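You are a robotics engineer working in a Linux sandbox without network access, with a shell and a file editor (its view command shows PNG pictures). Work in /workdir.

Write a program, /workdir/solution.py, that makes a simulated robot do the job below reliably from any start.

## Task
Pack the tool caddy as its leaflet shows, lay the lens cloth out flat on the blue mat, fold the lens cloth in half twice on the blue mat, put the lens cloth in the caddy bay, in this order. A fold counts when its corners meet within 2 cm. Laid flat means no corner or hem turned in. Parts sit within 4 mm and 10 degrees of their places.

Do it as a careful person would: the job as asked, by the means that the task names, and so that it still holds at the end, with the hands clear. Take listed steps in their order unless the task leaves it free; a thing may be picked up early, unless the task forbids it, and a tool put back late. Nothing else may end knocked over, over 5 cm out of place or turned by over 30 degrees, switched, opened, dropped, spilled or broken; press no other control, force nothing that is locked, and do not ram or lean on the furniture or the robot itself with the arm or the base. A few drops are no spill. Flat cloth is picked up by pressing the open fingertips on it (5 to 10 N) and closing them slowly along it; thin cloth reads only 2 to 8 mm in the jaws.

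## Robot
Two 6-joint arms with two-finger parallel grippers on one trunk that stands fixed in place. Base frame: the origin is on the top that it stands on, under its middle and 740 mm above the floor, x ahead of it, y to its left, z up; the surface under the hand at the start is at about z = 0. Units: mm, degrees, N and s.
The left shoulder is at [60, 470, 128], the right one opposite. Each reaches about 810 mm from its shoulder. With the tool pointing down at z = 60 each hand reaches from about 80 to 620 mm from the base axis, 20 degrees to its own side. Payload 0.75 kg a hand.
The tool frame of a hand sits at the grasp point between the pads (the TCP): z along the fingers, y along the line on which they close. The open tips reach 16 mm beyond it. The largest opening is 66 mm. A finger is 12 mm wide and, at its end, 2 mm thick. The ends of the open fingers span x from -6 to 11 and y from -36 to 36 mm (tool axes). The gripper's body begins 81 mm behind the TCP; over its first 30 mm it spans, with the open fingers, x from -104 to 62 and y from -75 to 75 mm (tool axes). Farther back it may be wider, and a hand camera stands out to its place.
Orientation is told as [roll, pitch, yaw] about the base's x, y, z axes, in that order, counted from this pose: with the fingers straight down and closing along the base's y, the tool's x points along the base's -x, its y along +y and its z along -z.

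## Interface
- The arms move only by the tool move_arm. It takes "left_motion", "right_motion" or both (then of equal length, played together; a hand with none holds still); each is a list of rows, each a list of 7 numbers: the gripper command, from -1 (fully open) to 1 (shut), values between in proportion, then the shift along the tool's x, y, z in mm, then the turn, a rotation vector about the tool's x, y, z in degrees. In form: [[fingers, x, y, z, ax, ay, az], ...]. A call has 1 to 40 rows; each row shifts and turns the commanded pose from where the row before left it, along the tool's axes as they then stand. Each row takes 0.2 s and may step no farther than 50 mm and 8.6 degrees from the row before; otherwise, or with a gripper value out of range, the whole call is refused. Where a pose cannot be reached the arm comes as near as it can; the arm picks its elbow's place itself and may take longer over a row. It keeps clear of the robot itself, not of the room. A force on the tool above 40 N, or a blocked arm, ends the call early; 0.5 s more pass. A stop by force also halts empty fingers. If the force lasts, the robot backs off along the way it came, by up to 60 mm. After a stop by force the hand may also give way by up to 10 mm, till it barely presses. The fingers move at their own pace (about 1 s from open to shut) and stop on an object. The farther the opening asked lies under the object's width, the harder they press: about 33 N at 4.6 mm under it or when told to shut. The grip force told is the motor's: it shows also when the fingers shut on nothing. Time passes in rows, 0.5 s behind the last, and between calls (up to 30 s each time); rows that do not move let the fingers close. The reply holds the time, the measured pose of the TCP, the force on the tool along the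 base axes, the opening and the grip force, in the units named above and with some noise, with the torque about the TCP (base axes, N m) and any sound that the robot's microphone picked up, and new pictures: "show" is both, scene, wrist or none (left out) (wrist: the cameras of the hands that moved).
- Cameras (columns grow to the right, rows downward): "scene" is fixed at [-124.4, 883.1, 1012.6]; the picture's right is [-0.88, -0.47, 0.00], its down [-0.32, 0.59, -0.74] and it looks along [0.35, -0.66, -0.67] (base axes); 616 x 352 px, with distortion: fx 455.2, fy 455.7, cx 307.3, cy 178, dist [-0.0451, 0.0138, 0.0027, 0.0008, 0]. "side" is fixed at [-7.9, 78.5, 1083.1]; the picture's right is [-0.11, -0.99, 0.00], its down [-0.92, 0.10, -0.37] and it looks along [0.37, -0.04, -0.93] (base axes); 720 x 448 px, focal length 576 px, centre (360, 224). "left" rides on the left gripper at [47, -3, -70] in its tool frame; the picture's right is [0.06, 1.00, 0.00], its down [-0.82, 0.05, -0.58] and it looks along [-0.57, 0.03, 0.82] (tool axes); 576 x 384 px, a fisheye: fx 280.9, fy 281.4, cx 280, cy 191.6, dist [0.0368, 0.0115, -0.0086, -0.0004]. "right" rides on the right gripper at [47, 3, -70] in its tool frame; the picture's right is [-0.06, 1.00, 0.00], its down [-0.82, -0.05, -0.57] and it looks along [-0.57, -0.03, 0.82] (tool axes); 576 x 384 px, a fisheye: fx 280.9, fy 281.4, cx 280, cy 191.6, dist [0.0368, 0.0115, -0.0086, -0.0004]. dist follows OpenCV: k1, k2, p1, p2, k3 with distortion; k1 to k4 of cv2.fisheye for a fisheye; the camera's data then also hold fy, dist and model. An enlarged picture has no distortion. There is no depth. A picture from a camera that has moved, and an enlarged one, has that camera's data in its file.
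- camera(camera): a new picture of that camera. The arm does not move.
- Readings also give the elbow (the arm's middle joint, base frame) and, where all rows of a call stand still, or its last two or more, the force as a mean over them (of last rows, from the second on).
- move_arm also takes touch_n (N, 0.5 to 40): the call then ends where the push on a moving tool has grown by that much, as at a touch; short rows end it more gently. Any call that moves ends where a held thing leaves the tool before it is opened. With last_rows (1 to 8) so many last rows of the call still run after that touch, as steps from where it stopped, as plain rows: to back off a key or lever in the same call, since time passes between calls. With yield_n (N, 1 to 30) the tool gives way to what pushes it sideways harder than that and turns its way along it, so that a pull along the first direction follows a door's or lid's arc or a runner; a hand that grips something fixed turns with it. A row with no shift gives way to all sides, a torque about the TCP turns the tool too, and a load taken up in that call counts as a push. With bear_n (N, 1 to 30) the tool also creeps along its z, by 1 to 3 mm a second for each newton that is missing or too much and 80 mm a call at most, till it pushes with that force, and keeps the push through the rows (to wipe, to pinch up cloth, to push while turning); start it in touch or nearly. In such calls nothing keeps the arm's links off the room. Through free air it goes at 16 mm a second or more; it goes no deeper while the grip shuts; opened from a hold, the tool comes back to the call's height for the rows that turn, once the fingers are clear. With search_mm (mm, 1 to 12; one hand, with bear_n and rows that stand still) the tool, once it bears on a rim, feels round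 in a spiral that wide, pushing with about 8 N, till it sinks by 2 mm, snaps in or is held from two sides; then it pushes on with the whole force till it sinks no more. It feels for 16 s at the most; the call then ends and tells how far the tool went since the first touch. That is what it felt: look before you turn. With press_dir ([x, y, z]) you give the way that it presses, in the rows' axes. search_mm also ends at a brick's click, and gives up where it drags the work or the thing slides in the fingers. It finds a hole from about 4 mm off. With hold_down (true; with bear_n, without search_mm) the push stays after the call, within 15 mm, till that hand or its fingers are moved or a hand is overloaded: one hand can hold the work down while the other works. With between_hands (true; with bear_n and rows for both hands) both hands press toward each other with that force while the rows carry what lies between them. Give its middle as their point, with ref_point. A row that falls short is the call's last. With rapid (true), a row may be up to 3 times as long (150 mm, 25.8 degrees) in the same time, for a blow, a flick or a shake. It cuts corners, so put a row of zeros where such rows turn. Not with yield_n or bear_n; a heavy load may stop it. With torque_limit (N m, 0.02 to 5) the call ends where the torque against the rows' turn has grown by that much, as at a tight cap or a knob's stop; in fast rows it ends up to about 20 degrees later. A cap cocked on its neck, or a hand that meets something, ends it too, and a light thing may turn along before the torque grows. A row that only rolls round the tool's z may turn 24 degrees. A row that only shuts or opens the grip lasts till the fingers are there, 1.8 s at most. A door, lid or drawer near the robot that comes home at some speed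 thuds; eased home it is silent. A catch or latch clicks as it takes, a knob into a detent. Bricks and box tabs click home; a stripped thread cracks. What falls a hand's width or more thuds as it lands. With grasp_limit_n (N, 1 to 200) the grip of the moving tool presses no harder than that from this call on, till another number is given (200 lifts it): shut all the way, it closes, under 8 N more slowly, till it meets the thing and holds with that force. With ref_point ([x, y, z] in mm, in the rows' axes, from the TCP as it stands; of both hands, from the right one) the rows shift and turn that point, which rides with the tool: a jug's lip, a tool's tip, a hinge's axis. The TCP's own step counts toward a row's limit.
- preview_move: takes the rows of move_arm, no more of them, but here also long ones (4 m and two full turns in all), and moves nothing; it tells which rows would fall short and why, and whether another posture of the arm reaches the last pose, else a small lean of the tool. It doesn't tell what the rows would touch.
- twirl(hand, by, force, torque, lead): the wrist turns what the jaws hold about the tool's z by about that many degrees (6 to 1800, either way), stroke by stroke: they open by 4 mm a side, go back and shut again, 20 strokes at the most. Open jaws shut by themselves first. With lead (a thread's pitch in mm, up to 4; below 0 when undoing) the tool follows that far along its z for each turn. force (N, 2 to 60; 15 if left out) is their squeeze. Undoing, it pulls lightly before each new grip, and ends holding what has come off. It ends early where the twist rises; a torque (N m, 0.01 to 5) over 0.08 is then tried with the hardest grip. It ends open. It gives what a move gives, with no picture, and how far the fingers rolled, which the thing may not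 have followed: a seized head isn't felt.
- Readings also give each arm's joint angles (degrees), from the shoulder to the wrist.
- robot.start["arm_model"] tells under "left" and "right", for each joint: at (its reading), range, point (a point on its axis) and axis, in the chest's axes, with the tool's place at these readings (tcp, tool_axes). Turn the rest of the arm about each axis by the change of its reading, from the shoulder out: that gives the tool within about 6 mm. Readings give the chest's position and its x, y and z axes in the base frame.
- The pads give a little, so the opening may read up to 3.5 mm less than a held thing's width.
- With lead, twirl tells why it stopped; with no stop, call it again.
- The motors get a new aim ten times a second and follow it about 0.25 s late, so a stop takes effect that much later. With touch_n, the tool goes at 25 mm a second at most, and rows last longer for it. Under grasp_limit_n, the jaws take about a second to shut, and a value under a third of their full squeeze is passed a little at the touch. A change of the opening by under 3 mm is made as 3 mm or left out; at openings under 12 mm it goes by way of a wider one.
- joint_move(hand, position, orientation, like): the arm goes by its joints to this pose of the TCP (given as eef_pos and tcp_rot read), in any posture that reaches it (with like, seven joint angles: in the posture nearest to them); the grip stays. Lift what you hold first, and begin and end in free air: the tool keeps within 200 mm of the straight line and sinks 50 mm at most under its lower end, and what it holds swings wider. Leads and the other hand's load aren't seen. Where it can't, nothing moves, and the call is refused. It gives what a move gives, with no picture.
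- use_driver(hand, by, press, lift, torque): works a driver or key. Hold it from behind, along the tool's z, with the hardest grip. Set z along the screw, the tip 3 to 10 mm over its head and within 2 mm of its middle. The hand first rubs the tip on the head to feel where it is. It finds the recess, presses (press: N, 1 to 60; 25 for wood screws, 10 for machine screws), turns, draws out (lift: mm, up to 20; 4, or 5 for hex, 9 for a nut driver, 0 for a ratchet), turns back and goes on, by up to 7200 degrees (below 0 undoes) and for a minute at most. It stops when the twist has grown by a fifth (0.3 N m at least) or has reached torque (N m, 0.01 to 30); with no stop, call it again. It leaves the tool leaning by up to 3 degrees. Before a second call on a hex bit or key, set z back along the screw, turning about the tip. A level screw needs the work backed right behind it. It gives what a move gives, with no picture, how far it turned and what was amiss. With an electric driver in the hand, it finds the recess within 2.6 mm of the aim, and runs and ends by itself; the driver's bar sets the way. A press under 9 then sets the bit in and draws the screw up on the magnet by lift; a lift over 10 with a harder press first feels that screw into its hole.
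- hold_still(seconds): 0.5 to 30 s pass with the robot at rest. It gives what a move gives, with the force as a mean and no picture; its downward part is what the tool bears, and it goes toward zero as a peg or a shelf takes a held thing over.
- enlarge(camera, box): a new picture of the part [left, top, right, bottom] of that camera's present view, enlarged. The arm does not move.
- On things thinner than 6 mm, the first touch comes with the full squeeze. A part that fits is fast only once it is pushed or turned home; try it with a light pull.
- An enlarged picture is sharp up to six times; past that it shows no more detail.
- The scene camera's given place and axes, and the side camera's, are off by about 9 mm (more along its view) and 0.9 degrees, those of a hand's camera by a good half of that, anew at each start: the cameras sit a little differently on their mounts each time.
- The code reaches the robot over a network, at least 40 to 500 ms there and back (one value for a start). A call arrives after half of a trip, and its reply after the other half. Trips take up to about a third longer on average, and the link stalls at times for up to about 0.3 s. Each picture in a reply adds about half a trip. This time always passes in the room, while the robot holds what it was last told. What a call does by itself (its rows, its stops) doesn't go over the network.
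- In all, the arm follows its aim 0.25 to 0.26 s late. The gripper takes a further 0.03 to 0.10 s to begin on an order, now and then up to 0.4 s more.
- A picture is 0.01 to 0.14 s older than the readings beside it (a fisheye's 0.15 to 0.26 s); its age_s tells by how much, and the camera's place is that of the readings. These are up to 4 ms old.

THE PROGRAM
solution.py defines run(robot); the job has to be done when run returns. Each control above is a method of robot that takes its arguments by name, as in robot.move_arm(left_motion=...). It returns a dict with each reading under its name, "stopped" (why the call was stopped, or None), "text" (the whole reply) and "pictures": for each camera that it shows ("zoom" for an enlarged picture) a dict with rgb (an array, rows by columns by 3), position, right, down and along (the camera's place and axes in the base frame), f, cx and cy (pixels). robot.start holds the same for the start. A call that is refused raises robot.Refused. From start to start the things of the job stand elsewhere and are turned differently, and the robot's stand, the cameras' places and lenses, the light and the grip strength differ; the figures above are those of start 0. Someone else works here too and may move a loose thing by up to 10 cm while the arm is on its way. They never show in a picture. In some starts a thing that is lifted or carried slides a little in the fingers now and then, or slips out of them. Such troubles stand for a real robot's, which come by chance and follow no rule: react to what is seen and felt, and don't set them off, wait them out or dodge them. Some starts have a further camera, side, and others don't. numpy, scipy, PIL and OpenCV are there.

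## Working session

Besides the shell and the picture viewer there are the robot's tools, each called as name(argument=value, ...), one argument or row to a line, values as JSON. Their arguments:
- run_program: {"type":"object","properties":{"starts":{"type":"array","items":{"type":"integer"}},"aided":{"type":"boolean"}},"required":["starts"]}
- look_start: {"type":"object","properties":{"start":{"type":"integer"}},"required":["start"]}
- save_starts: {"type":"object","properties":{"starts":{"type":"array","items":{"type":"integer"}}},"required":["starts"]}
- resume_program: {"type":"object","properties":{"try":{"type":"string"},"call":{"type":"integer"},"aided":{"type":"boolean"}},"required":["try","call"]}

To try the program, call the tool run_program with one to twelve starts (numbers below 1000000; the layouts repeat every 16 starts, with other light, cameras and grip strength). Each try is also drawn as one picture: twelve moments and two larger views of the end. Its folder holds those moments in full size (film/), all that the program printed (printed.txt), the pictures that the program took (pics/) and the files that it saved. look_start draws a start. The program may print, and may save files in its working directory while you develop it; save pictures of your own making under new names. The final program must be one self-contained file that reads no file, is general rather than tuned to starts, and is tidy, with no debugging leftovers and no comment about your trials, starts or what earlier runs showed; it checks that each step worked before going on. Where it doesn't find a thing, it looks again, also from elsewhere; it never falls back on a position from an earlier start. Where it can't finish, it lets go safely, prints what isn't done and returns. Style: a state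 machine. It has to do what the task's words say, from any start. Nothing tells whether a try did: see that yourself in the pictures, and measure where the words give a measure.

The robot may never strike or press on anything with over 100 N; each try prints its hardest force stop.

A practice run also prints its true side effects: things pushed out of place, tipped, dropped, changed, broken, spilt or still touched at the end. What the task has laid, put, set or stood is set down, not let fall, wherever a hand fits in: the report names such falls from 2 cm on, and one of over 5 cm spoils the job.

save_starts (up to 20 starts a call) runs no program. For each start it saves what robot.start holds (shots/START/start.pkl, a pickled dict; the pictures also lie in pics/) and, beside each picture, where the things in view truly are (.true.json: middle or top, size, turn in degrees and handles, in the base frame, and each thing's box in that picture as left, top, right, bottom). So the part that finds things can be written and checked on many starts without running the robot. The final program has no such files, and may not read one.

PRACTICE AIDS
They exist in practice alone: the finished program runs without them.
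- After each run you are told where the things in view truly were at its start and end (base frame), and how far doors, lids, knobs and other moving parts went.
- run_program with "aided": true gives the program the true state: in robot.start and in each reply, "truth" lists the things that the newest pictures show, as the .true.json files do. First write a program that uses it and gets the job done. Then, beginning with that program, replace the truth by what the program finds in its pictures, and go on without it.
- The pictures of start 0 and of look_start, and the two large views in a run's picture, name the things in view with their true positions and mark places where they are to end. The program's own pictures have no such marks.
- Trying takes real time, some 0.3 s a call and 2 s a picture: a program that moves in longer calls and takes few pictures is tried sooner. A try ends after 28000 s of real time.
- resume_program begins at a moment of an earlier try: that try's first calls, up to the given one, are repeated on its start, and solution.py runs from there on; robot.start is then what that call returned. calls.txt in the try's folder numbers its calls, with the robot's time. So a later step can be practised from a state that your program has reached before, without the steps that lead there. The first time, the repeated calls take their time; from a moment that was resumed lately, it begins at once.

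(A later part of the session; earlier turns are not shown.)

View /workdir/tmp/a.png

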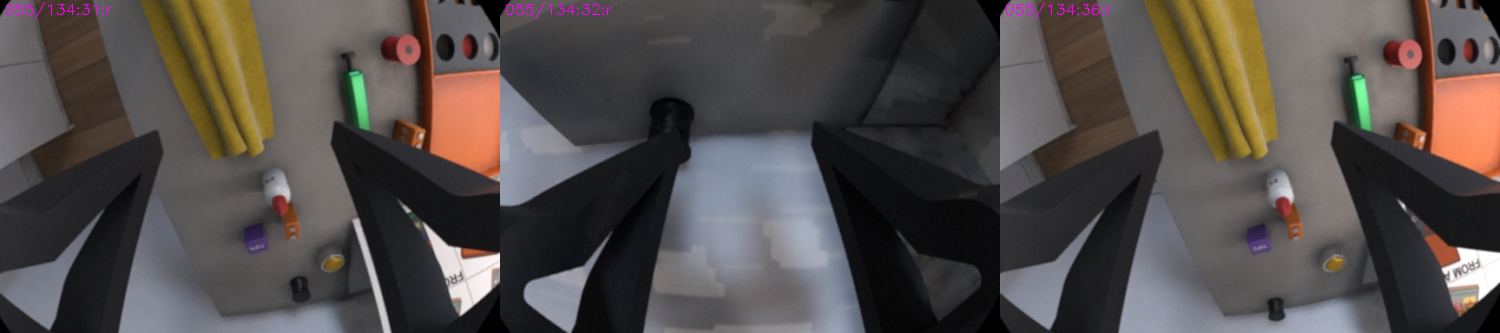

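```bash
cd /workdir; cat src/j_cloth.py
```

```text
# ---------------------------------------------------------------- the cloth

class Cloth:
    """The states that lay the cloth out on the mat, fold it twice, and put it in the bay."""

    NEAR_HEM, RIGHT_HEM, FOLDED_HEM = -144.0, -128.0, -37.0     # places on the mat
    DRAPING = ((145, 250), (195, 205), (285, 140))      # x and z of the hands, from where the cloth hangs clear of the caddy
    CATCH = 28, 50, 10
    TRAIL = 15.0
    RISE = (22, 40), (46, 80), (78, 110)
    CARRY = (-100, 112), (-64, 72)
    DRAG = 62.0             # how far the laid cloth is drawn along to smooth it
    FETCHED_HEM = -55.0     # heading of the left hem when the cloth lies between the caddy and the arm's foot
    FIRST_OVERSHOOT, SECOND_OVERSHOOT = 7.5, 6.0     # how far beyond the free hem a hem is laid: it springs back

    def __init__(self, place, packing):
        self.place, self.packing = place, packing
        self.left, self.right = place.left, place.right
        self.hands = self.outline = self.pinches = None
        self.ways = self.left_stub = None       # how the hands carry a hem, and how much of it is left of the left one
        self.shape = self.lower = None          # the rectangle that the cloth covers, and the hem that a fold is laid on
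        self.flaw = self.lacking = None         # where the laid cloth falls short of its square, and by how much
        self.tries = Counter()

    def attempt(self, what, most, complaint):
        self.tries[what] += 1
        if self.tries[what] > most:
            raise Failed(complaint)

    def on_mat(self, x, y, z=MAT_TOP):
        return apply(self.place.mat, (x, y, z))

    @property
    def ahead(self):
        """Heading of the mat's sides that run away from the robot."""
        return yaw_of(self.place.mat)

    # ------------------------------------------------------------ looking

    def trace(self, pictures, middle, reach, height, cell=1.25):
        solids = [self.packing.fixed[-1]] + self.packing.bodies() if height < BAY_FLOOR else self.packing.bodies()
        return Outline(pictures, middle, reach, height, solids, cell)

    def overview(self, middle, height, size=CLOTH, enough=0.98):
        """Looks at the cloth from above with the nearer hand, until all of its outline has been seen."""
        place = self.place
        on_mat = middle[1] > place.caddy[1, 3] + CADDY_HALF[1]
        arm = self.left if on_mat else self.right
        place.make_room(arm, middle)
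        arm.set_opening(WIDEST)
        pictures = []
        for distance, ahead in ((170 + size, -28), (130 + size, -18), (80 + size, -8), (50 + size, 6)):
            poses = [gaze(middle, distance, self.ahead + yaw, ahead, slant=30) for yaw in (0, 90, -90, 180)]
            for pose in sorted(poses, key=lambda pose: abs(arm.twist(pose) - arm.joints[5])):
                if not arm.reaches(pose) or hand_gap(pose, WIDEST, place.furniture) < 20:
                    continue
                picture = place.view(arm, pose)
                if on_mat:
                    yellow = blurred(picture.colours["yellow"], 3)
                    place.locator.mat(picture, lambda points: sample(yellow, picture.project(points)) > 0.05)
                pictures.append(picture)
                self.outline = self.trace(pictures, middle, size / 2 + 110, height)
                if self.outline.area > 4000 and (self.outline.in_view > enough or len(pictures) > 2):
                    return self.outline
        raise Failed("the cloth is not where it was put")

    # ------------------------------------------------------------ taking hold

    def refitted(self, pinch, picture, misses):
        """The pinch as it is to be made, given a picture from above it; None if the cloth is no longer about there."""
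        close = self.trace([picture], pinch.anchor, 90, self.outline.height)
        if not pinch.stack:
            inward = unit((close.middle - pinch.middle) * (1, 1, 0))
            return Pinch.on_top(close, pinch.middle + 5 * bool(misses) * inward, pinch.way, 20)
        if misses:
            return pinch.fitted(close, 4).on_mat(self.place.mat)
        if not self.outline.matches(close, pinch.anchor):
            return None
        # Cloth that stands up seems to reach too far from any one place; only what both views show is on the mat.
        return pinch.fitted(self.trace(self.outline.pictures + [picture], pinch.anchor, 90, close.height)).on_mat(self.place.mat)

    def take(self, attempts=3):
        """Makes the pinches, each a little deeper if it misses. Tells whether all hands hold the cloth."""
        hands = self.hands
        for misses in range(attempts):
            empty = {arm: pinch for arm, pinch in self.pinches.items() if arm not in hands.holding}
            if not empty:
                break
            pictures = hands.reach({arm: pinch.station(lift=HOVER) for arm, pinch in empty.items()})
            empty = {arm: self.refitted(pinch, pictures[arm], misses) for arm, pinch in empty.items()}
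            if None in empty.values():
                return False
            self.pinches.update(empty)
            hands.pinch(empty)
        return len(hands.holding) == len(self.pinches)

    def lifts_clear(self, tracks):
        """Lifts the pinched hem, and tells whether no layer has stayed behind on the mat."""
        self.hands.lead(tracks, 16, look=True)
        under = upright(*self.left.tip[:2], self.pinches[self.left].way, MAT_TOP)
        behind = apply(under, level(grid((-16, -18, -20), (14, 18, 22)), 0))
        return len(self.hands.holding) == 2 and cloth_at(self.place.look(self.left), behind).mean() < 0.5

    def put_back(self):
        """Lets the cloth go where it was taken."""
        tracks = {arm: [pinch.station(1.0, 6), pinch.station(0.0, 6), pinch.station(0.0, HOVER)]
                  for arm, pinch in self.pinches.items() if arm in self.hands.holding}
        if tracks:
            self.hands.lead(tracks, 12)
        self.hands.withdraw()

    @property
    def facing(self):
        """The sides with which the hands' cameras face each other while they carry a hem ahead of the cloth."""
        return {self.left: 1, self.right: -1}

    @property
    def pinching(self):
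        return {arm: pinch.stations for arm, pinch in self.pinches.items()}

    # ------------------------------------------------------------ laying out

    def find(self):
        """Looks over the table for the cloth."""
        place = self.place
        beside_mat = block((-200, 200), (MAT_HALF + 15, 500), (0, 12), 500).placed(place.mat)
        walls = [solid.placed(place.caddy) for solid in ROUND_BAY]
        self.hands = Hands(place, place.furniture + walls + [beside_mat], self.packing.bodies())
        self.right.set_opening(WIDEST)
        pictures = []
        for (x, y), yaw, ahead in self.packing.SURVEY[2:]:
            pictures.append(place.view(self.right, gaze((x, y, 0), 330, yaw, ahead)))
            outline = self.trace(pictures, (350, place.right_edge + 350), 420, LAYER, cell=4.0)
            if outline.area > 12000 and outline.in_view > 0.6:
                self.overview(outline.middle, LAYER, enough=0.9)
                return self.fetch
        raise Failed("the cloth was not found")

    def fetch(self):
        """Slides the cloth by its left hem round the arm's foot, until the left hand reaches that hem's near corner."""
        self.attempt("fetch", 4, "the cloth could not be brought within reach of both hands")
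        place, hands, arm = self.place, self.hands, self.right
        foot = arm.shoulder * (1, 1, 0)
        corner = self.outline.corner(-25, -1)
        spots = (np.array([length, -22, 0]) for length in range(45, 200, 5))
        spot = next(spot for spot in spots if np.linalg.norm(apply(corner.pose, spot) - foot) > 190 + 10 * self.tries["fetch"])
        gate = apply(place.caddy, (-CADDY_HALF[0], -CADDY_HALF[1], 0))
        y = self.left.shoulder[1] - 622
        goal = upright(gate[0] - max(50, (y - gate[1] + 12) / np.tan(np.radians(-self.FETCHED_HEM))), y, self.FETCHED_HEM, LAYER)
        start, entry = apply(corner.pose, spot), apply(goal, spot + (95, -12, 0))
        between = (start + entry) / 2 - foot
        route = [(start, yaw_of(corner.pose)), (apply(goal, spot), self.FETCHED_HEM)]
        if start[1] < entry[1]:
            route[1:1] = [(foot + between * max(1, 195 / np.linalg.norm(between)), (route[0][1] + self.FETCHED_HEM) / 2),
                          (entry, self.FETCHED_HEM)]
        track = [Station(at_height(point, LAYER), way, opening=44, firm=True) for point, way in route]
        if hands.plan({arm: track}) is None:
            raise Failed("the cloth's hem is out of reach")
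        hands.slide(arm, track)
        self.overview(apply(goal, (130, -30, 0)), LAYER, enough=0.95)
        return self.lift

    def draping(self, gap):
        """Tracks that hang the cloth in front of the mat by a hem held that wide, and begin to draw it onto the mat."""
        left = min(self.on_mat(0, self.RIGHT_HEM + CLOTH - self.left_stub)[1], self.right.shoulder[1] + 545 + gap)
        return {arm: [Station(np.array([x, y, z]), self.ways[arm]) for x, z in self.DRAPING]
                for arm, y in ((self.left, left), (self.right, left - gap))}

    def stretch(self):
        """Hangs the cloth in front of the mat and draws the held hem straight. Tells how far apart the hands hold it."""
        wanted = gap = min(apart(*(pinch.middle for pinch in self.pinches.values())), CLOTH - 30) - 4
        self.hands.lead(first(self.draping(gap)), 22, look=True)
        while wanted < CLOTH - 22 and wanted - gap < 4:
            wanted += 8
            self.hands.lead(first(self.draping(wanted)), shifts={arm: np.zeros(3) for arm in self.pinches})
            gap = apart(self.left.tip, self.right.tip)
        return gap - 3

    def rising(self, hem):
        """Tracks that draw the fetched hem, which runs along that heading, clear of the caddy, lift it,
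        and turn it across the robot's front."""
        self.ways = {arm: self.ahead + pinch.way - hem - 90 for arm, pinch in self.pinches.items()}
        gap = min(apart(*(pinch.middle for pinch in self.pinches.values())), CLOTH - 30) - 4
        middle = np.array([self.DRAPING[0][0] + 20, self.left.shoulder[1] - 660, self.DRAPING[0][1]])
        clear = {arm: pinch.middle + (-25, 0, 0) + 25 * (arm is self.right) * along(hem - 90) for arm, pinch in self.pinches.items()}
        return {arm: [Station(at_height(clear[arm], 20), pinch.way), Station(at_height(clear[arm] + (0, 15, 0), 80), pinch.way),
                      Station(middle + self.facing[arm] * gap / 2 * along(100), self.ways[arm] + 10, most_lean=24)]
                for arm, pinch in self.pinches.items()}

    def lift(self):
        """Takes the left hem by its near corner and as far along as the right hand can, and lifts the cloth."""
        self.attempt("lift", 9, "the cloth could not be picked up")
        hands, outline = self.hands, self.outline
        near, far = (at_height(outline.corner(self.FETCHED_HEM + turned, side).point, LAYER / 2)
                     for turned, side in ((-85, 1), (-70, -1)))
        hem = heading(far - near)
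        left = Pinch.on_top(outline, near, -163)
        if left is None or hands.plan({self.left: left.stations}, sides=self.facing) is None:
            return self.fetch
        for share, skew in itertools.product((1.0, 0.85, 0.7)[:1 + self.tries["free hem"]], (0, 20, -20)):
            self.pinches = {self.left: left, self.right: Pinch.on_top(outline, near + share * (far - near), hem - 90 + skew)}
            if self.pinches[self.right] and hands.plan(joined(self.pinching, self.rising(hem)), sides=self.facing) is not None:
                break
        else:
            self.tries["free hem"] += 1
            hands.nudge(outline.inside(far - 25 * along(hem), 30 + 10 * self.tries["free hem"]), 45 * along(hem - 100))
            return self.look_again
        if not self.take():
            self.put_back()
            return self.look_again
        self.left_stub = (self.pinches[self.left].middle - near) @ along(hem) - 25
        hands.lead(self.rising(hem), 26, look=True)
        return self.lay

    def look_again(self):
        self.overview(self.outline.middle, LAYER, enough=0.95)
        return self.lift

    def laying(self, gap):
        """Tracks that lay the held hem down backward, short of its place; and tracks that then press on it,
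        draw the gathered cloth out with the outer fingers, and pull the hem straight and along to its place."""
        down, flat = self.draping(gap), {}
        for arm, pinch in self.pinches.items():
            way, y = self.ways[arm], down[arm][0].point[1]
            end = np.array([self.on_mat(self.NEAR_HEM + CLOTH - 24, 0)[0], y, MAT_TOP + LAYER / 2]) + 16 * along(way)
            pinch = replace(pinch, anchor=end - (self.DRAG, 0, 0), way=way)
            down[arm] += [Station(at_height(pinch.anchor + (ahead, 0, 0), z), way, most_lean=24)
                          for ahead, z in ((-10, 88), (34, 54), (28, 34), (8, 16))]
            flat[arm] = [replace(pinch.station(share), most_lean=24) for share in np.linspace(1, 0, 8)]
            flat[arm] += [replace(flat[arm][-1], point=pinch.middle + (self.DRAG * share, 5 * self.facing[arm], 0),
                                  most_lean=24 + 16 * share ** 2) for share in np.linspace(0, 1, 12)]
        return down, flat

    def lay(self):
        """Lays the hanging cloth out on the mat, and draws it flat."""
        hands = self.hands
        if hands.plan(joined(*self.laying(CLOTH - 50)), sides=self.facing) is None:
            raise Failed("the mat is out of reach")
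        down, flat = self.laying(self.stretch())
        hands.lead(down, 22, look=True)
        hands.wipe(flat, 8.0)
        hands.withdraw()
        return self.inspect

    def inspect(self):
        """Checks that the cloth lies flat: it covers its whole square, right into the corners."""
        outline = self.overview(self.on_mat(self.NEAR_HEM + CLOTH / 2, self.RIGHT_HEM + CLOTH / 2), MAT_TOP + LAYER / 2)
        self.shape = square, half = outline.rectangle((CLOTH / 2 + 1, CLOTH / 2 + 1))
        rim = apply(square, level(np.vstack([rectangle(half, 4.0)[0], grid((-1, 1), (-1, 1)) * half]), 0))
        self.flaw = rim[outline.depth(rim).argmin()]
        self.lacking = -float(outline.depth(self.flaw))
        lenience = self.tries["turn over"] + self.tries["smooth"] / 2
        if self.lacking < 11 + lenience and outline.area > (0.995 - 0.005 * lenience) * CLOTH ** 2:
            return self.fold_once
        return self.smooth if self.lacking < 25 and self.tries["smooth"] < 3 else self.turn_over

    def smooth(self):
        """Draws the hem out where it falls short of the square, or strokes a turned corner open."""
        self.tries["smooth"] += 1
        outline, square = self.outline, self.shape[0]
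        edge = outline.points[np.linalg.norm(outline.points - self.flaw, axis=1).argmin()]
        x, y = np.sign(apply(inverse(square), self.flaw)[:2])
        corner = outline.corner(yaw_of(square) + 90 * (1 + x), x * y, edge)
        blunt = corner is not None and corner.missing > 6 and apart(corner.point, self.flaw) < 25
        if blunt and self.tries["smooth"] % 2:
            self.hands.smooth(Stroke(at_height(corner.point, MAT_TOP), heading(corner.point - edge), 1))
        else:
            self.hands.nudge(outline.inside(edge, 9), (self.flaw - edge) * (1 + 2 / self.lacking))
        return self.inspect

    def draw_left(self, ahead):
        """Draws the cloth away from the caddy by its left hem, that far from the near corner."""
        self.attempt("draw left", 5, "the cloth's hem is out of reach")
        place = self.on_mat(self.NEAR_HEM + ahead, self.RIGHT_HEM + CLOTH + 8 * self.tries["draw left"])
        corner = self.outline.corner(self.ahead, -1)
        start = self.outline.inside(corner.inward(ahead, 0), 14)
        self.hands.nudge(start, (place - corner.inward(ahead, 0)) * (1, 1, 0))
        return self.inspect

    def turn_over(self):
        """Takes the near hem, which trailed and so lies clean, and lays the cloth out again on its other face."""
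        hands, outline = self.hands, self.outline
        corners = {self.left: outline.corner(self.ahead, -1), self.right: outline.corner(self.ahead, 1)}
        if outline.in_view < 0.93 and self.tries["draw left"] < 2:
            return self.draw_left(0)
        way = heading(corners[self.left].point - corners[self.right].point) - 90
        self.pinches = {arm: Pinch.at_edge(at_height(corner.point, MAT_TOP), way, 28, 12 * corner.side, 1.5)
                        for arm, corner in corners.items()}
        self.ways, self.left_stub = dict.fromkeys(corners, self.ahead), 12
        rising = {arm: [Station(at_height(pinch.anchor - 10 * along(way), 70), way)] for arm, pinch in self.pinches.items()}
        hem = self.place.mat @ upright(self.NEAR_HEM + CLOTH + 10, self.RIGHT_HEM + CLOTH - 12)
        over = self.landing(self.pinches, hem, {self.left: 0, self.right: 24 - CLOTH}, 1)[0]
        if hands.plan(joined(self.pinching, rising, self.draping(CLOTH - 28), over)) is None:
            return self.draw_left(0)
        self.attempt("turn over", 5, "the cloth could not be laid out flat")
        self.tries["smooth"] = 0
        if not self.take():
            self.put_back()
            return self.draw_left(0)
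        hands.lead(rising, 16)
        gap = self.stretch()
        places = {self.left: 0, self.right: -gap}
        hands.lead(joined(self.draping(gap), first(self.landing(self.pinches, hem, places, 1)[0], 2)), 22)
        self.lay_on(hem, places, 1)
        return self.inspect

    # ------------------------------------------------------------ folding

    def landing(self, pinches, hem, places, layers):
        """Tracks that lay the pinched hem down and let it go, and strokes that smooth it where it was held.

        It is to lie along the y axis of a pose, with the hands at their places on that axis. A fold comes in low,
        so that its last stretch draws it taut.
        """
        way, low, roll = yaw_of(hem), 7 + 2 * layers, 3 * layers
        carry = ((-100, 78), (-70, 50), (-34, low + 7)) if layers > 1 else ((-90, 85), (-58, 64), (-20, low + 19))
        if layers > 2:
            carry = self.CARRY + carry[2:]
        rolls = -self.TRAIL * np.array([1, 1, 0.3]) if layers > 2 else [roll] * 3
        steps = [(ahead, z, slant, 0) for (ahead, z), slant in zip(carry, rolls)]
        steps += [(0, low, roll, 0), (11, low, 20, 22), (16, low + 5, 20, 28), (16, HOVER, 10, 28)]
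        tracks = {arm: [Station(at_height(apply(hem, (ahead - pinch.held, places[arm], 0)), z), way, *fingers, most_lean=28)
                        for ahead, z, *fingers in steps] for arm, pinch in pinches.items()}
        return tracks, {arm: Stroke(at_height(apply(hem, (0, places[arm], 0)), MAT_TOP), way, layers) for arm in pinches}

    def lay_on(self, hem, places, layers, creased=None):
        """Lays down the hem that the hands carry, and smooths its ends, but for a creased one."""
        hands = self.hands
        tracks, strokes = self.landing(self.pinches, hem, places, layers)
        hands.lead({arm: track[2:4] for arm, track in tracks.items()}, 14, look=True)
        hands.lead({arm: track[4:] for arm, track in tracks.items()}, 8, look=True)
        hands.withdraw()
        for arm, stroke in strokes.items():
            if arm is not creased:
                hands.smooth(stroke)
        hands.withdraw()

    @staticmethod
    def mirrored(pinches, hem):
        """The places on the free hem that lie straight across from the pinches; any others would skew the fold."""
        return {arm: apply(inverse(hem), pinch.anchor)[1] for arm, pinch in pinches.items()}

    def fold_once(self):
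        """Takes the right hem by its corners, draws the cloth toward the caddy, and folds it over to the left."""
        self.attempt("fold once", 4, "the cloth could not be folded")
        hands, outline = self.hands, self.outline
        way = yaw_of(self.shape[0]) + 90
        fitted = outline.hem(self.shape[0] @ upright(0, CLOTH / 2, 90))
        hem = upright(*fitted[:2, 3], way)
        goal = self.place.mat @ upright(self.NEAR_HEM + CLOTH / 2, self.FOLDED_HEM, 90)
        choices = []
        for arms in itertools.permutations((self.left, self.right)):
            pinches = {arm: Pinch.at_edge(at_height(outline.corner(way, side).point, MAT_TOP), way, 28, 12 * side, 1.5)
                       for arm, side in zip(arms, (-1, 1))}
            pull = {arm: [Station(at_height(pinch.anchor - 10 * along(way), 55), way),
                          Station(at_height(apply(goal @ upright(22, 0) @ inverse(hem), pinch.anchor), 90), yaw_of(goal))]
                    for arm, pinch in pinches.items()}
            over = self.landing(pinches, goal @ upright(24, 0), self.mirrored(pinches, hem), 2)[0]
            choices.append((joined({arm: pinch.stations for arm, pinch in pinches.items()}, pull, over), pinches, pull))
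        number = hands.plan(*(choice[0] for choice in choices))
        if number is None:
            return self.draw_left(CLOTH / 2)
        _, self.pinches, pull = choices[number]
        if not self.take():
            self.put_back()
            return self.inspect
        places = self.mirrored(self.pinches, hem)
        hands.lead(joined(pull, first(self.landing(self.pinches, goal, places, 2)[0], 2)), 16, look=True)
        seen = self.trace([self.place.look(arm) for arm in self.pinches], goal[:3, 3], 190, outline.height)
        self.lower = seen.hem(goal @ upright(11, 0)) @ inverse(fitted) @ hem
        # The less the cloth has followed, the less of it is held in the fingers.
        lag = apply(inverse(goal), self.lower[:3, 3])[0]
        self.lay_on(self.lower @ upright(self.FIRST_OVERSHOOT + lag / 2, 0), places, 2)
        return self.check_first_fold

    def worst_miss(self, length):
        """A spot near that end of the folded hem which misses the lower hem most, and by how much it does.

        A layer that overshoots shows in the outline; one that falls short leaves the lower layer too long.
        """
        outline, ahead, ends = self.outline, self.lower[:3, 0], []
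        for side in (-1, 1):
            corner, outward = apply(self.lower, (0, side * length / 2, 0)), side * self.lower[:3, 1]
            inside = corner - 24 * ahead - 18 * outward
            hem, crease = outline.edge(inside, ahead), outline.edge(inside, -ahead)
            beyond = (hem - corner) @ ahead
            if beyond < 5:
                beyond = min(0.0, CLOTH - 2 - 2 * apart(hem, crease))
            ends.append((inside, beyond * ahead + max(0.0, (outline.edge(inside, outward) - corner) @ outward - 2) * outward))
        return max(ends, key=lambda end: np.linalg.norm(end[1]))

    def check_first_fold(self):
        """Checks that the corners meet, and draws the upper layer along where they do not."""
        outline = self.overview(self.on_mat(self.NEAR_HEM + CLOTH / 2, self.FOLDED_HEM - CLOTH / 4), MAT_TOP + LAYER)
        self.shape = outline.rectangle((CLOTH / 2, CLOTH / 4), give=10)
        spot, miss = self.worst_miss(CLOTH)
        if np.linalg.norm(miss) < (14 if self.tries["even out"] < 3 else 26):
            return self.fold_twice
        self.attempt("even out", 5, "the corners of the cloth's first fold do not meet")
        self.hands.nudge(outline.inside(at_height(spot + miss, outline.height), 14), -miss)
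        return self.check_first_fold

    def fold_twice(self):
        """Takes both layers at the far end and folds them over to the near end, crease on crease."""
        self.attempt("fold twice", 4, "the cloth could not be folded a second time")
        hands, outline = self.hands, self.outline
        strip = self.shape[0]
        way = heading(np.subtract(*(outline.edge(apply(strip, (x, 0, 0)), -strip[:3, 1]) for x in (-90, 90))))
        hem = upright(*outline.edge(strip[:3, 3], along(way))[:2], way)
        corners = {arm: at_height(outline.corner(way, side).point, MAT_TOP) for arm, side in self.facing.items()}
        narrower = (outline.corner(way + 180, -1).point - corners[self.left]) @ along(way - 90)
        goal = hem @ upright(self.SECOND_OVERSHOOT, -np.clip(narrower + 7, 2, 14))
        depth, aside, draw = self.CATCH
        for (aside, inset), stack in itertools.product(((aside, 14), (aside, 9), (aside - 7, 9), (aside - 14, 9), (26, 14), (20, 10), (18, 22)), (1.5, 0.3)):
            self.pinches = {self.left: Pinch.at_edge(corners[self.left], way, depth, aside, 2.4, draw),
                            self.right: Pinch.at_edge(corners[self.right], way, 28, -inset, stack)}
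            rising = {arm: [Station(at_height(pinch.anchor + ahead * along(way), z), way, -self.TRAIL * z / 110)
                            for ahead, z in self.RISE]
                      for arm, pinch in self.pinches.items()}
            over = self.landing(self.pinches, goal, self.mirrored(self.pinches, hem), 4)[0]
            if hands.plan(joined(self.pinching, rising, over)) is not None:
                break
        else:
            raise Failed("the folded cloth's far end is out of reach")
        if not self.take() or not self.lifts_clear(first(rising)):
            self.put_back()
            return self.check_first_fold
        hands.lead(joined({arm: track[1:] for arm, track in rising.items()}, first(over, 2)), 16)
        self.lower = hem
        self.lay_on(goal, self.mirrored(self.pinches, hem), 4, creased=self.right)
        return self.check_second_fold

    def see_packet(self, middle):
        self.shape = self.overview(middle, MAT_TOP + 2 * LAYER, CLOTH / 2).rectangle((CLOTH / 4, CLOTH / 4), give=10)

    def check_second_fold(self):
        self.see_packet(apply(self.lower, (-CLOTH / 4, 0, 0)))
        if np.linalg.norm(self.worst_miss(CLOTH / 2)[1]) > 40:
            raise Failed("the corners of the cloth's second fold do not meet")
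        return self.stow

    # ------------------------------------------------------------ putting away

    def stow(self):
        """Takes the packet by its last fold, which holds all layers, and draws it over the caddy's wall into the bay."""
        self.attempt("stow", 5, "the cloth could not be put in the bay")
        place, hands, arm = self.place, self.hands, self.right
        packet, _ = self.shape
        way = yaw_of(packet) + 180
        spine = self.outline.edge(packet[:3, 3], packet[:3, 0])
        pinch = Pinch.at_edge(at_height(spine, MAT_TOP), way, 12 + 4 * self.tries["stow"], 0, 2.5, 7)
        self.pinches = {arm: pinch}
        wall = apply(place.caddy, (BAY_MIDDLE[0], CADDY_HALF[1], 0))
        end = apply(place.caddy, (BAY_MIDDLE[0], -48, 0))
        route = ((pinch.anchor + (65, -8, 0), 5, 22), (wall + (-12, 69, 0), 18, 30), (wall + (26, 24, 0), 34, 46),
                 (wall + (28, -26, 0), 56, 52), (wall + (15, -86, 0), 79, 46), (end + (8, 35, 0), 87, 34), (end, 92, 18))
        drag = {arm: [Station(at_height(point, z), way - turned, 18, most_lean=max(0, 45 - turned / 2))
                      for point, turned, z in route]}
        letting_go = {arm: [replace(drag[arm][-1], opening=26), replace(drag[arm][-1], point=at_height(end, 70), opening=26)]}
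        if hands.plan(joined(self.pinching, {arm: drag[arm][:-2]})) is None:
            raise Failed("the folded cloth is out of reach")
        place.park(self.left)
        if self.take(1):
            hands.lead(drag, 15, look=True)
        if arm.tip[1] > wall[1] - 40:
            middle = arm.tip + 40 * along(way)
            self.put_back()
            self.see_packet(middle)
            return self.stow
        hands.lead(letting_go, 15)
        hands.withdraw()
        return self.check_bay

    def check_bay(self):
        """Checks that none of the cloth hangs over the bay's walls, and takes the hands away."""
        bay = self.place.caddy @ upright(*BAY_MIDDLE)
        points = apply(inverse(bay), self.overview(bay[:3, 3], BAY_FLOOR + 3 * LAYER, CLOTH / 2).points)[:, :2]
        over = np.sign(points) * np.maximum(np.abs(points) - BAY_HALF - 8, 0)
        if over.any():
            self.attempt("draw in", 3, "the cloth hangs out of its bay")
            shift = -(over.max(0) + over.min(0))
            self.hands.nudge(at_height(self.outline.middle, BAY_FLOOR + LAYER), self.place.caddy[:3, :2] @ (shift + 10 * np.sign(shift)))
            return self.check_bay
        for arm in (self.left, self.right):
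            self.place.park(arm)
        return None
```

```bash
cd /workdir; cat src/h_outline.py; cat res.py; ls runs/055_start129; grep -v why runs/055_start134/say.txt | sed -n 75,116p | cut -c1-200
```

```text
# ---------------------------------------------------------------- seeing the cloth

CLOTH, LAYER = 240.0, 2.0


def fit_rectangle(points, pose, half, give=0.0, doubt=20.0):
    """Pose and half sizes of the rectangle, near a given one, whose sides meet most of the points.

    Its sizes may change by about give, and its turn by about doubt.
    """
    change = np.zeros(5)
    prior = np.diag(1 / np.array([50.0, 50.0, doubt, give + 1e-3, give + 1e-3]) ** 2)
    for scale in (16, 16, 10, 6, 4, 3, 2, 2):
        local = apply(inverse(pose @ upright(*change[:3])), points)[:, :2]
        excess = np.abs(local) - half - change[3:]
        across = np.eye(2)[excess.argmax(1)]
        normals, errors = across * np.sign(local), excess.max(1)
        slopes = np.c_[normals, np.radians(local[:, 0] * normals[:, 1] - local[:, 1] * normals[:, 0]), across]
        weights = 0.1 / (1 + (errors / np.where(errors > 0, 2 * scale, scale)) ** 2) ** 2
        change += np.linalg.solve(prior + slopes.T @ (slopes * weights[:, None]),
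                                  slopes.T @ (weights * errors) - prior @ change)
    return pose @ upright(*change[:3]), half + change[3:]


def best_rectangle(points, half, give, guesses):
    def misfit(fit):
        local = apply(inverse(fit[0]), points)[:, :2]
        return np.minimum(np.abs((np.abs(local) - fit[1]).max(1)), 8).mean()

    return min((fit_rectangle(points, guess, half, give) for guess in guesses), key=misfit)


def cloth_at(picture, points):
    return picture.shows(points) & (sample(picture.colours["yellow"], picture.project(points)) > 0.5)


@dataclass
class Corner:
    pose: np.ndarray        # where the two hems meet, with x along one of them
    side: int               # the other hem runs to the left of that (1) or to the right (-1)
    missing: float          # how far the cloth stays away from that place

    @property
    def point(self):
        return self.pose[:3, 3]

    def inward(self, along, across):
        return apply(self.pose, (along, across * self.side, 0))


class Outline:
    """What the cloth covers round a place, as seen from above in some pictures."""

    def __init__(self, pictures, middle, reach, height, solids=(), cell=1.25):
        self.pictures, self.low, self.cell, self.height = pictures, np.asarray(middle[:2]) - reach, cell, height
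        ticks = np.arange(0, 2 * reach, cell)
        points = level(self.low + grid(ticks, ticks), height)
        coarse = level(self.low + cell + grid(ticks[::3], ticks[::3]), height)
        cover = np.full(len(points), np.nan)
        for picture in pictures:
            eye = picture.camera[:3, 3]
            hidden = hidden_by(solids, eye, coarse, 4).reshape(len(ticks[::3]), -1)
            hidden = hidden.repeat(3, 0).repeat(3, 1)[:len(ticks), :len(ticks)].ravel()
            seen = picture.shows(points) & (unit(eye - points)[:, 2] > 0.4) & ~hidden
            cover = np.fmin(cover, np.where(seen, sample(picture.colours["yellow"], picture.project(points)), np.nan))
        cover = cover.reshape(len(ticks), -1)
        unseen = np.isnan(cover)
        nearest = ndimage.distance_transform_edt(unseen, return_distances=False, return_indices=True)
        mask = self._largest(cover[tuple(nearest)] > 0.5, ~unseen)
        self.area = mask.sum() * cell ** 2
        depths = ndimage.distance_transform_edt(mask) - ndimage.distance_transform_edt(~mask)
        self.depths = (depths * cell).astype(np.float32)
        rim = mask & ~ndimage.binary_erosion(mask)
        sure = ndimage.binary_erosion(~unseen, iterations=2)
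        self.points = points[(rim & sure).ravel()]
        self.in_view = len(self.points) / max(1, rim.sum())
        self.middle = points[mask.ravel()].mean(0) if mask.any() else points.mean(0)

    @staticmethod
    def _largest(mask, seen):
        """The patch of which most was seen, with the dark lines between its folds closed."""
        mask = cv2.morphologyEx(mask.astype(np.uint8), cv2.MORPH_CLOSE, np.ones((5, 5), np.uint8))
        labels, count = ndimage.label(mask)
        sizes = np.bincount(labels[seen], minlength=count + 2)[1:]
        return ndimage.binary_fill_holes(labels == sizes.argmax() + 1)

    def depth(self, points):
        """How far inside the outline points lie; below zero outside."""
        return sample(self.depths, ((np.asarray(points)[..., :2] - self.low) / self.cell)[..., ::-1])

    def edge(self, start, way):
        """Where the outline is left on the way out from a point."""
        line = start + np.arange(0, 300, 0.5)[:, None] * way
        return line[(self.depth(line) < 0).argmax()]

    def inside(self, point, depth):
        """The spot nearest to a point that lies so deep inside the outline."""
        spots = point + level(grid(span(50, 2), span(50, 2)), 0)
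        return spots[(np.linalg.norm(spots - point, axis=1) + 10 * np.maximum(depth - self.depth(spots), 0)).argmin()]

    def corner(self, way, side, near=None):
        """The corner from which the cloth spreads along the heading way and to one side of it."""
        points = self.points
        if near is not None:
            points = points[np.linalg.norm(points - near, axis=1) < 60]
        if len(points) < 20:
            return None
        tip = points[(points @ about_z(way + 45 * side)[:, 0]).argmin()]
        to_middle = upright(CLOTH / 2, side * CLOTH / 2)
        square, _ = best_rectangle(points[np.linalg.norm(points - tip, axis=1) < 50], np.full(2, CLOTH / 2), 0.0,
                                   [upright(*tip[:2], way + turned, self.height) @ to_middle for turned in (0, -25, 25)])
        pose = square @ inverse(to_middle)
        return Corner(pose, side, max(0.0, -float(self.depth(pose[:3, 3]))))

    def matches(self, later, near):
        """Whether a later outline is about the same near a point."""
        points = later.points[np.linalg.norm(later.points - near, axis=1) < 60]
        return len(points) > 10 and np.percentile(np.abs(self.depth(points)), 30) < 7

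    def hem(self, guess):
        """Pose of the middle of the whole hem that lies near a guessed one, with x pointing outward."""
        points = self.points[np.abs(apply(inverse(guess), self.points)[:, 0]) < 60]
        inward = upright(-CLOTH / 2, 0)
        return fit_rectangle(points, guess @ inward, np.full(2, CLOTH / 2), doubt=6)[0] @ inverse(inward)

    def rectangle(self, half, give=0.0):
        """Pose and half sizes of the rectangle that fits best."""
        return best_rectangle(self.points, np.array(half), give,
                              [upright(*self.middle[:2], yaw, self.height) for yaw in span(45, 15)])
"""res.py RUNPREFIX : per start, the true corners at the cloth's stages, in the cloth's terms (beyond, left, z) relative to the bottom corner"""
import sys,glob,re,numpy as np
def C(line):
    m=re.search(r'(-?\d+,-?\d+,-?\d+ ){4}open',line)
    return m and np.array([list(map(int,p.split(','))) for p in m[0].split()[:4]])
def spread(c): return '(%d/%d)'%tuple(max(np.linalg.norm((a-b)[:k]) for a in c for b in c) for k in (2,3))
for d in sorted(glob.glob('runs/'+sys.argv[1]+'*')):
    state=None; out=[]; order=None; flat=None
    for line in open(d+'/say.txt'):
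        m=re.search(r'>> (\w+)',line)
        if m: state=m[1]
        c=C(line)
        if 'FAILED' in line or 'Error' in line: out.append(line.strip()[:50])
        if 'lifts clear False' in line: out.append('X')
        m=re.search(r'nudge \S+ (\S+),0',line)
        if m and state!='smooth': out.append('n'+m[1])
        if c is None or 'overview' not in line: continue
        if state=='inspect':
            k=np.argsort(c[:,0]); n,f=k[:2],k[2:]; order=[n[c[n,1].argmax()],f[c[f,1].argmax()],f[c[f,1].argmin()],n[c[n,1].argmin()]]; flat=re.search(r'open (\S+)',line)[1]
        if order is None: continue
        c=c[order]
        if state=='check_first_fold': out.append('F1 %d,%d,%d %d,%d,%d'%(*(c[3]-c[0]),*(c[2]-c[1])))
        if state in('check_second_fold','square_up','check_bay'):
            e=c-c[0]*(1,1,0); e=e*(-1,1,1) if state=='check_second_fold' else e[:,[1,0,2]]
            out.append({'c':'F2' if 'fold' in state else 'end','s':'bay'}[state[0]]+' z%d '%e[0,2]+' '.join('%d,%d,%d'%tuple(p) for p in e[[3,2,1]])+' '+spread(c))
    print(d[-2:],flat,' | '.join(out))
calls.txt
film
film.png
log.pkl
pics
printed.txt
say.txt
solution.py
[93]     lead l 145,184,254 o0.1 F0,1,0 r 144,6,260 o2.0 F2,9,4 | 
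[94]     lead l 145,184,253 o0.1 F1,-1,2 r 145,-2,260 o2.0 F2,9,4 | 
[95]     lead l 145,185,253 o0.1 F1,-1,2 r 145,-10,260 o2.0 F2,8,4 | 
[96]     lead l 145,185,252 o0.1 F0,0,0 r 146,-19,261 o2.0 F1,5,2 | 
[97]     lead l 144,186,252 o0.1 F-1,4,-3 r 145,-27,259 o2.0 F2,8,4 | 
[98]     lead l 144,186,253 o0.1 F-2,2,-1 r 148,-35,259 o2.0 F2,8,4 | 
[99]     lead l 145,185,253 o0.1 F-1,2,-1 r 145,-43,259 o2.0 F2,8,3 | 
[102]     lead l 380,194,17 o0.1 F2,-2,0 r 379,-47,16 o2.0 F2,2,0 | 304,-2,24 186,-21,5 192,-68,2 348,-83,31 open 0.41 top 43
[105]     press l F-3,2,10 off [-0.1  1.3 -0.6] tilt [-0.3 -0.1] r F-7,-10,9 off [1.6 3.7 0.9] tilt [ 0.4 -0.5]
[107]     lead l 445,191,48 o31.6 F-1,-1,1 r 446,-45,49 o31.6 F-2,-1,-2 | 316,11,16 206,0,18 229,-75,5 391,-84,44 open 0.47 top 44
[108] << lay  t=381 cpu=0.7
[108] >> inspect
[113]   overview area 0.650 in view 0.55 | true 316,11,16 206,-1,18 229,-75,5 391,-84,44 open 0.47 top 44
[113] << inspect area 0.650 lacking 53.6 at 378,89,3 t=405 cpu=1.5
[113] >> turn_over
[113]   plan 0 [('l', -1, 0)]
[116]     lead l 218,-4,49 o0.0 F1,-4,1 | 316,11,16 206,-1,18 229,-75,5 391,-84,44 open 0.47 top 44
[119]     nudge 218,-3,3 32,211,0 tip 252,205,48 | 308,46,8 233,173,5 176,-24,1 354,16,5 open 0.66 top 27
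[119] << turn_over  t=429 cpu=0.1
[119] >> inspect
[123]   overview area 0.672 in view 1.00 | true 308,46,8 233,173,5 176,-24,1 354,16,5 open 0.66 top 27
[123] << inspect area 0.672 lacking 98.1 at 465,147,3 t=448 cpu=0.9
[123] >> turn_over
[123]   plan 0 [('l', -1, 8), ('r', 1, 8)]
[126]     lead l 254,186,48 o37.0 F-3,3,-2 r 187,-22,47 o36.6 F0,-4,-2 | 308,46,8 233,173,5 176,-24,1 354,16,5 open 0.66 top 27
[126]     fitted [-4.3 -0.1] G28 aside -12
[126]     fitted [-2.   3.3] G28 aside 12
[129]     press l F0,3,20 off [ 0.1 -0.1  0.2] tilt [-0.3 -0.2] r F-1,-4,17 off [-1.7  1.   0.7] tilt [-0.1 -0.1]
[130]     swept l o2.8 r o0.0
[131]   call move_arm stopped: stopped in row 4 (right hand): the held thing left the tool; the commanded pose is now the
[131]     lead l 268,177,18 o2.8 F0,0,0 r 247,-37,18 o0.0 F0,-1,0 | 308,46,6 262,169,26 178,-20,2 353,17,4 open 0.62 top 35
[131]     pinch l at 269,176,2 G28 o2.8 r at 248,-36,2 G75 o0.0
[133]     lead r 233,-31,48 o29.0 F0,2,-1 | 308,46,6 262,169,26 178,-20,2 353,17,4 open 0.62 top 34
[133]     fitted [7.2 4.9] G76 aside 12
[136]     press r F-1,-6,14 off [-1.2  1.4  1.5] tilt [ 0.1 -0.4]
[137]     swept r o0.0
[138]     lead r 255,-32,18 o0.0 F-1,-3,-1 | 308,46,6 262,169,26 193,-25,5 353,17,4 open 0.59 top 33
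[138]     pinch r at 255,-31,2 G79 o0.0
[139]     lead r 241,-28,47 o33.0 F-1,-2,-2 | 308,46,6 262,169,26 193,-25,5 353,17,4 open 0.59 top 33
[139]     fitted [0. 0.] G80 aside 12
[142]     press r F-2,-6,10 off [0.5 0.9 1.7] tilt [-0.1 -0.1]
[143]     swept r o0.0
```

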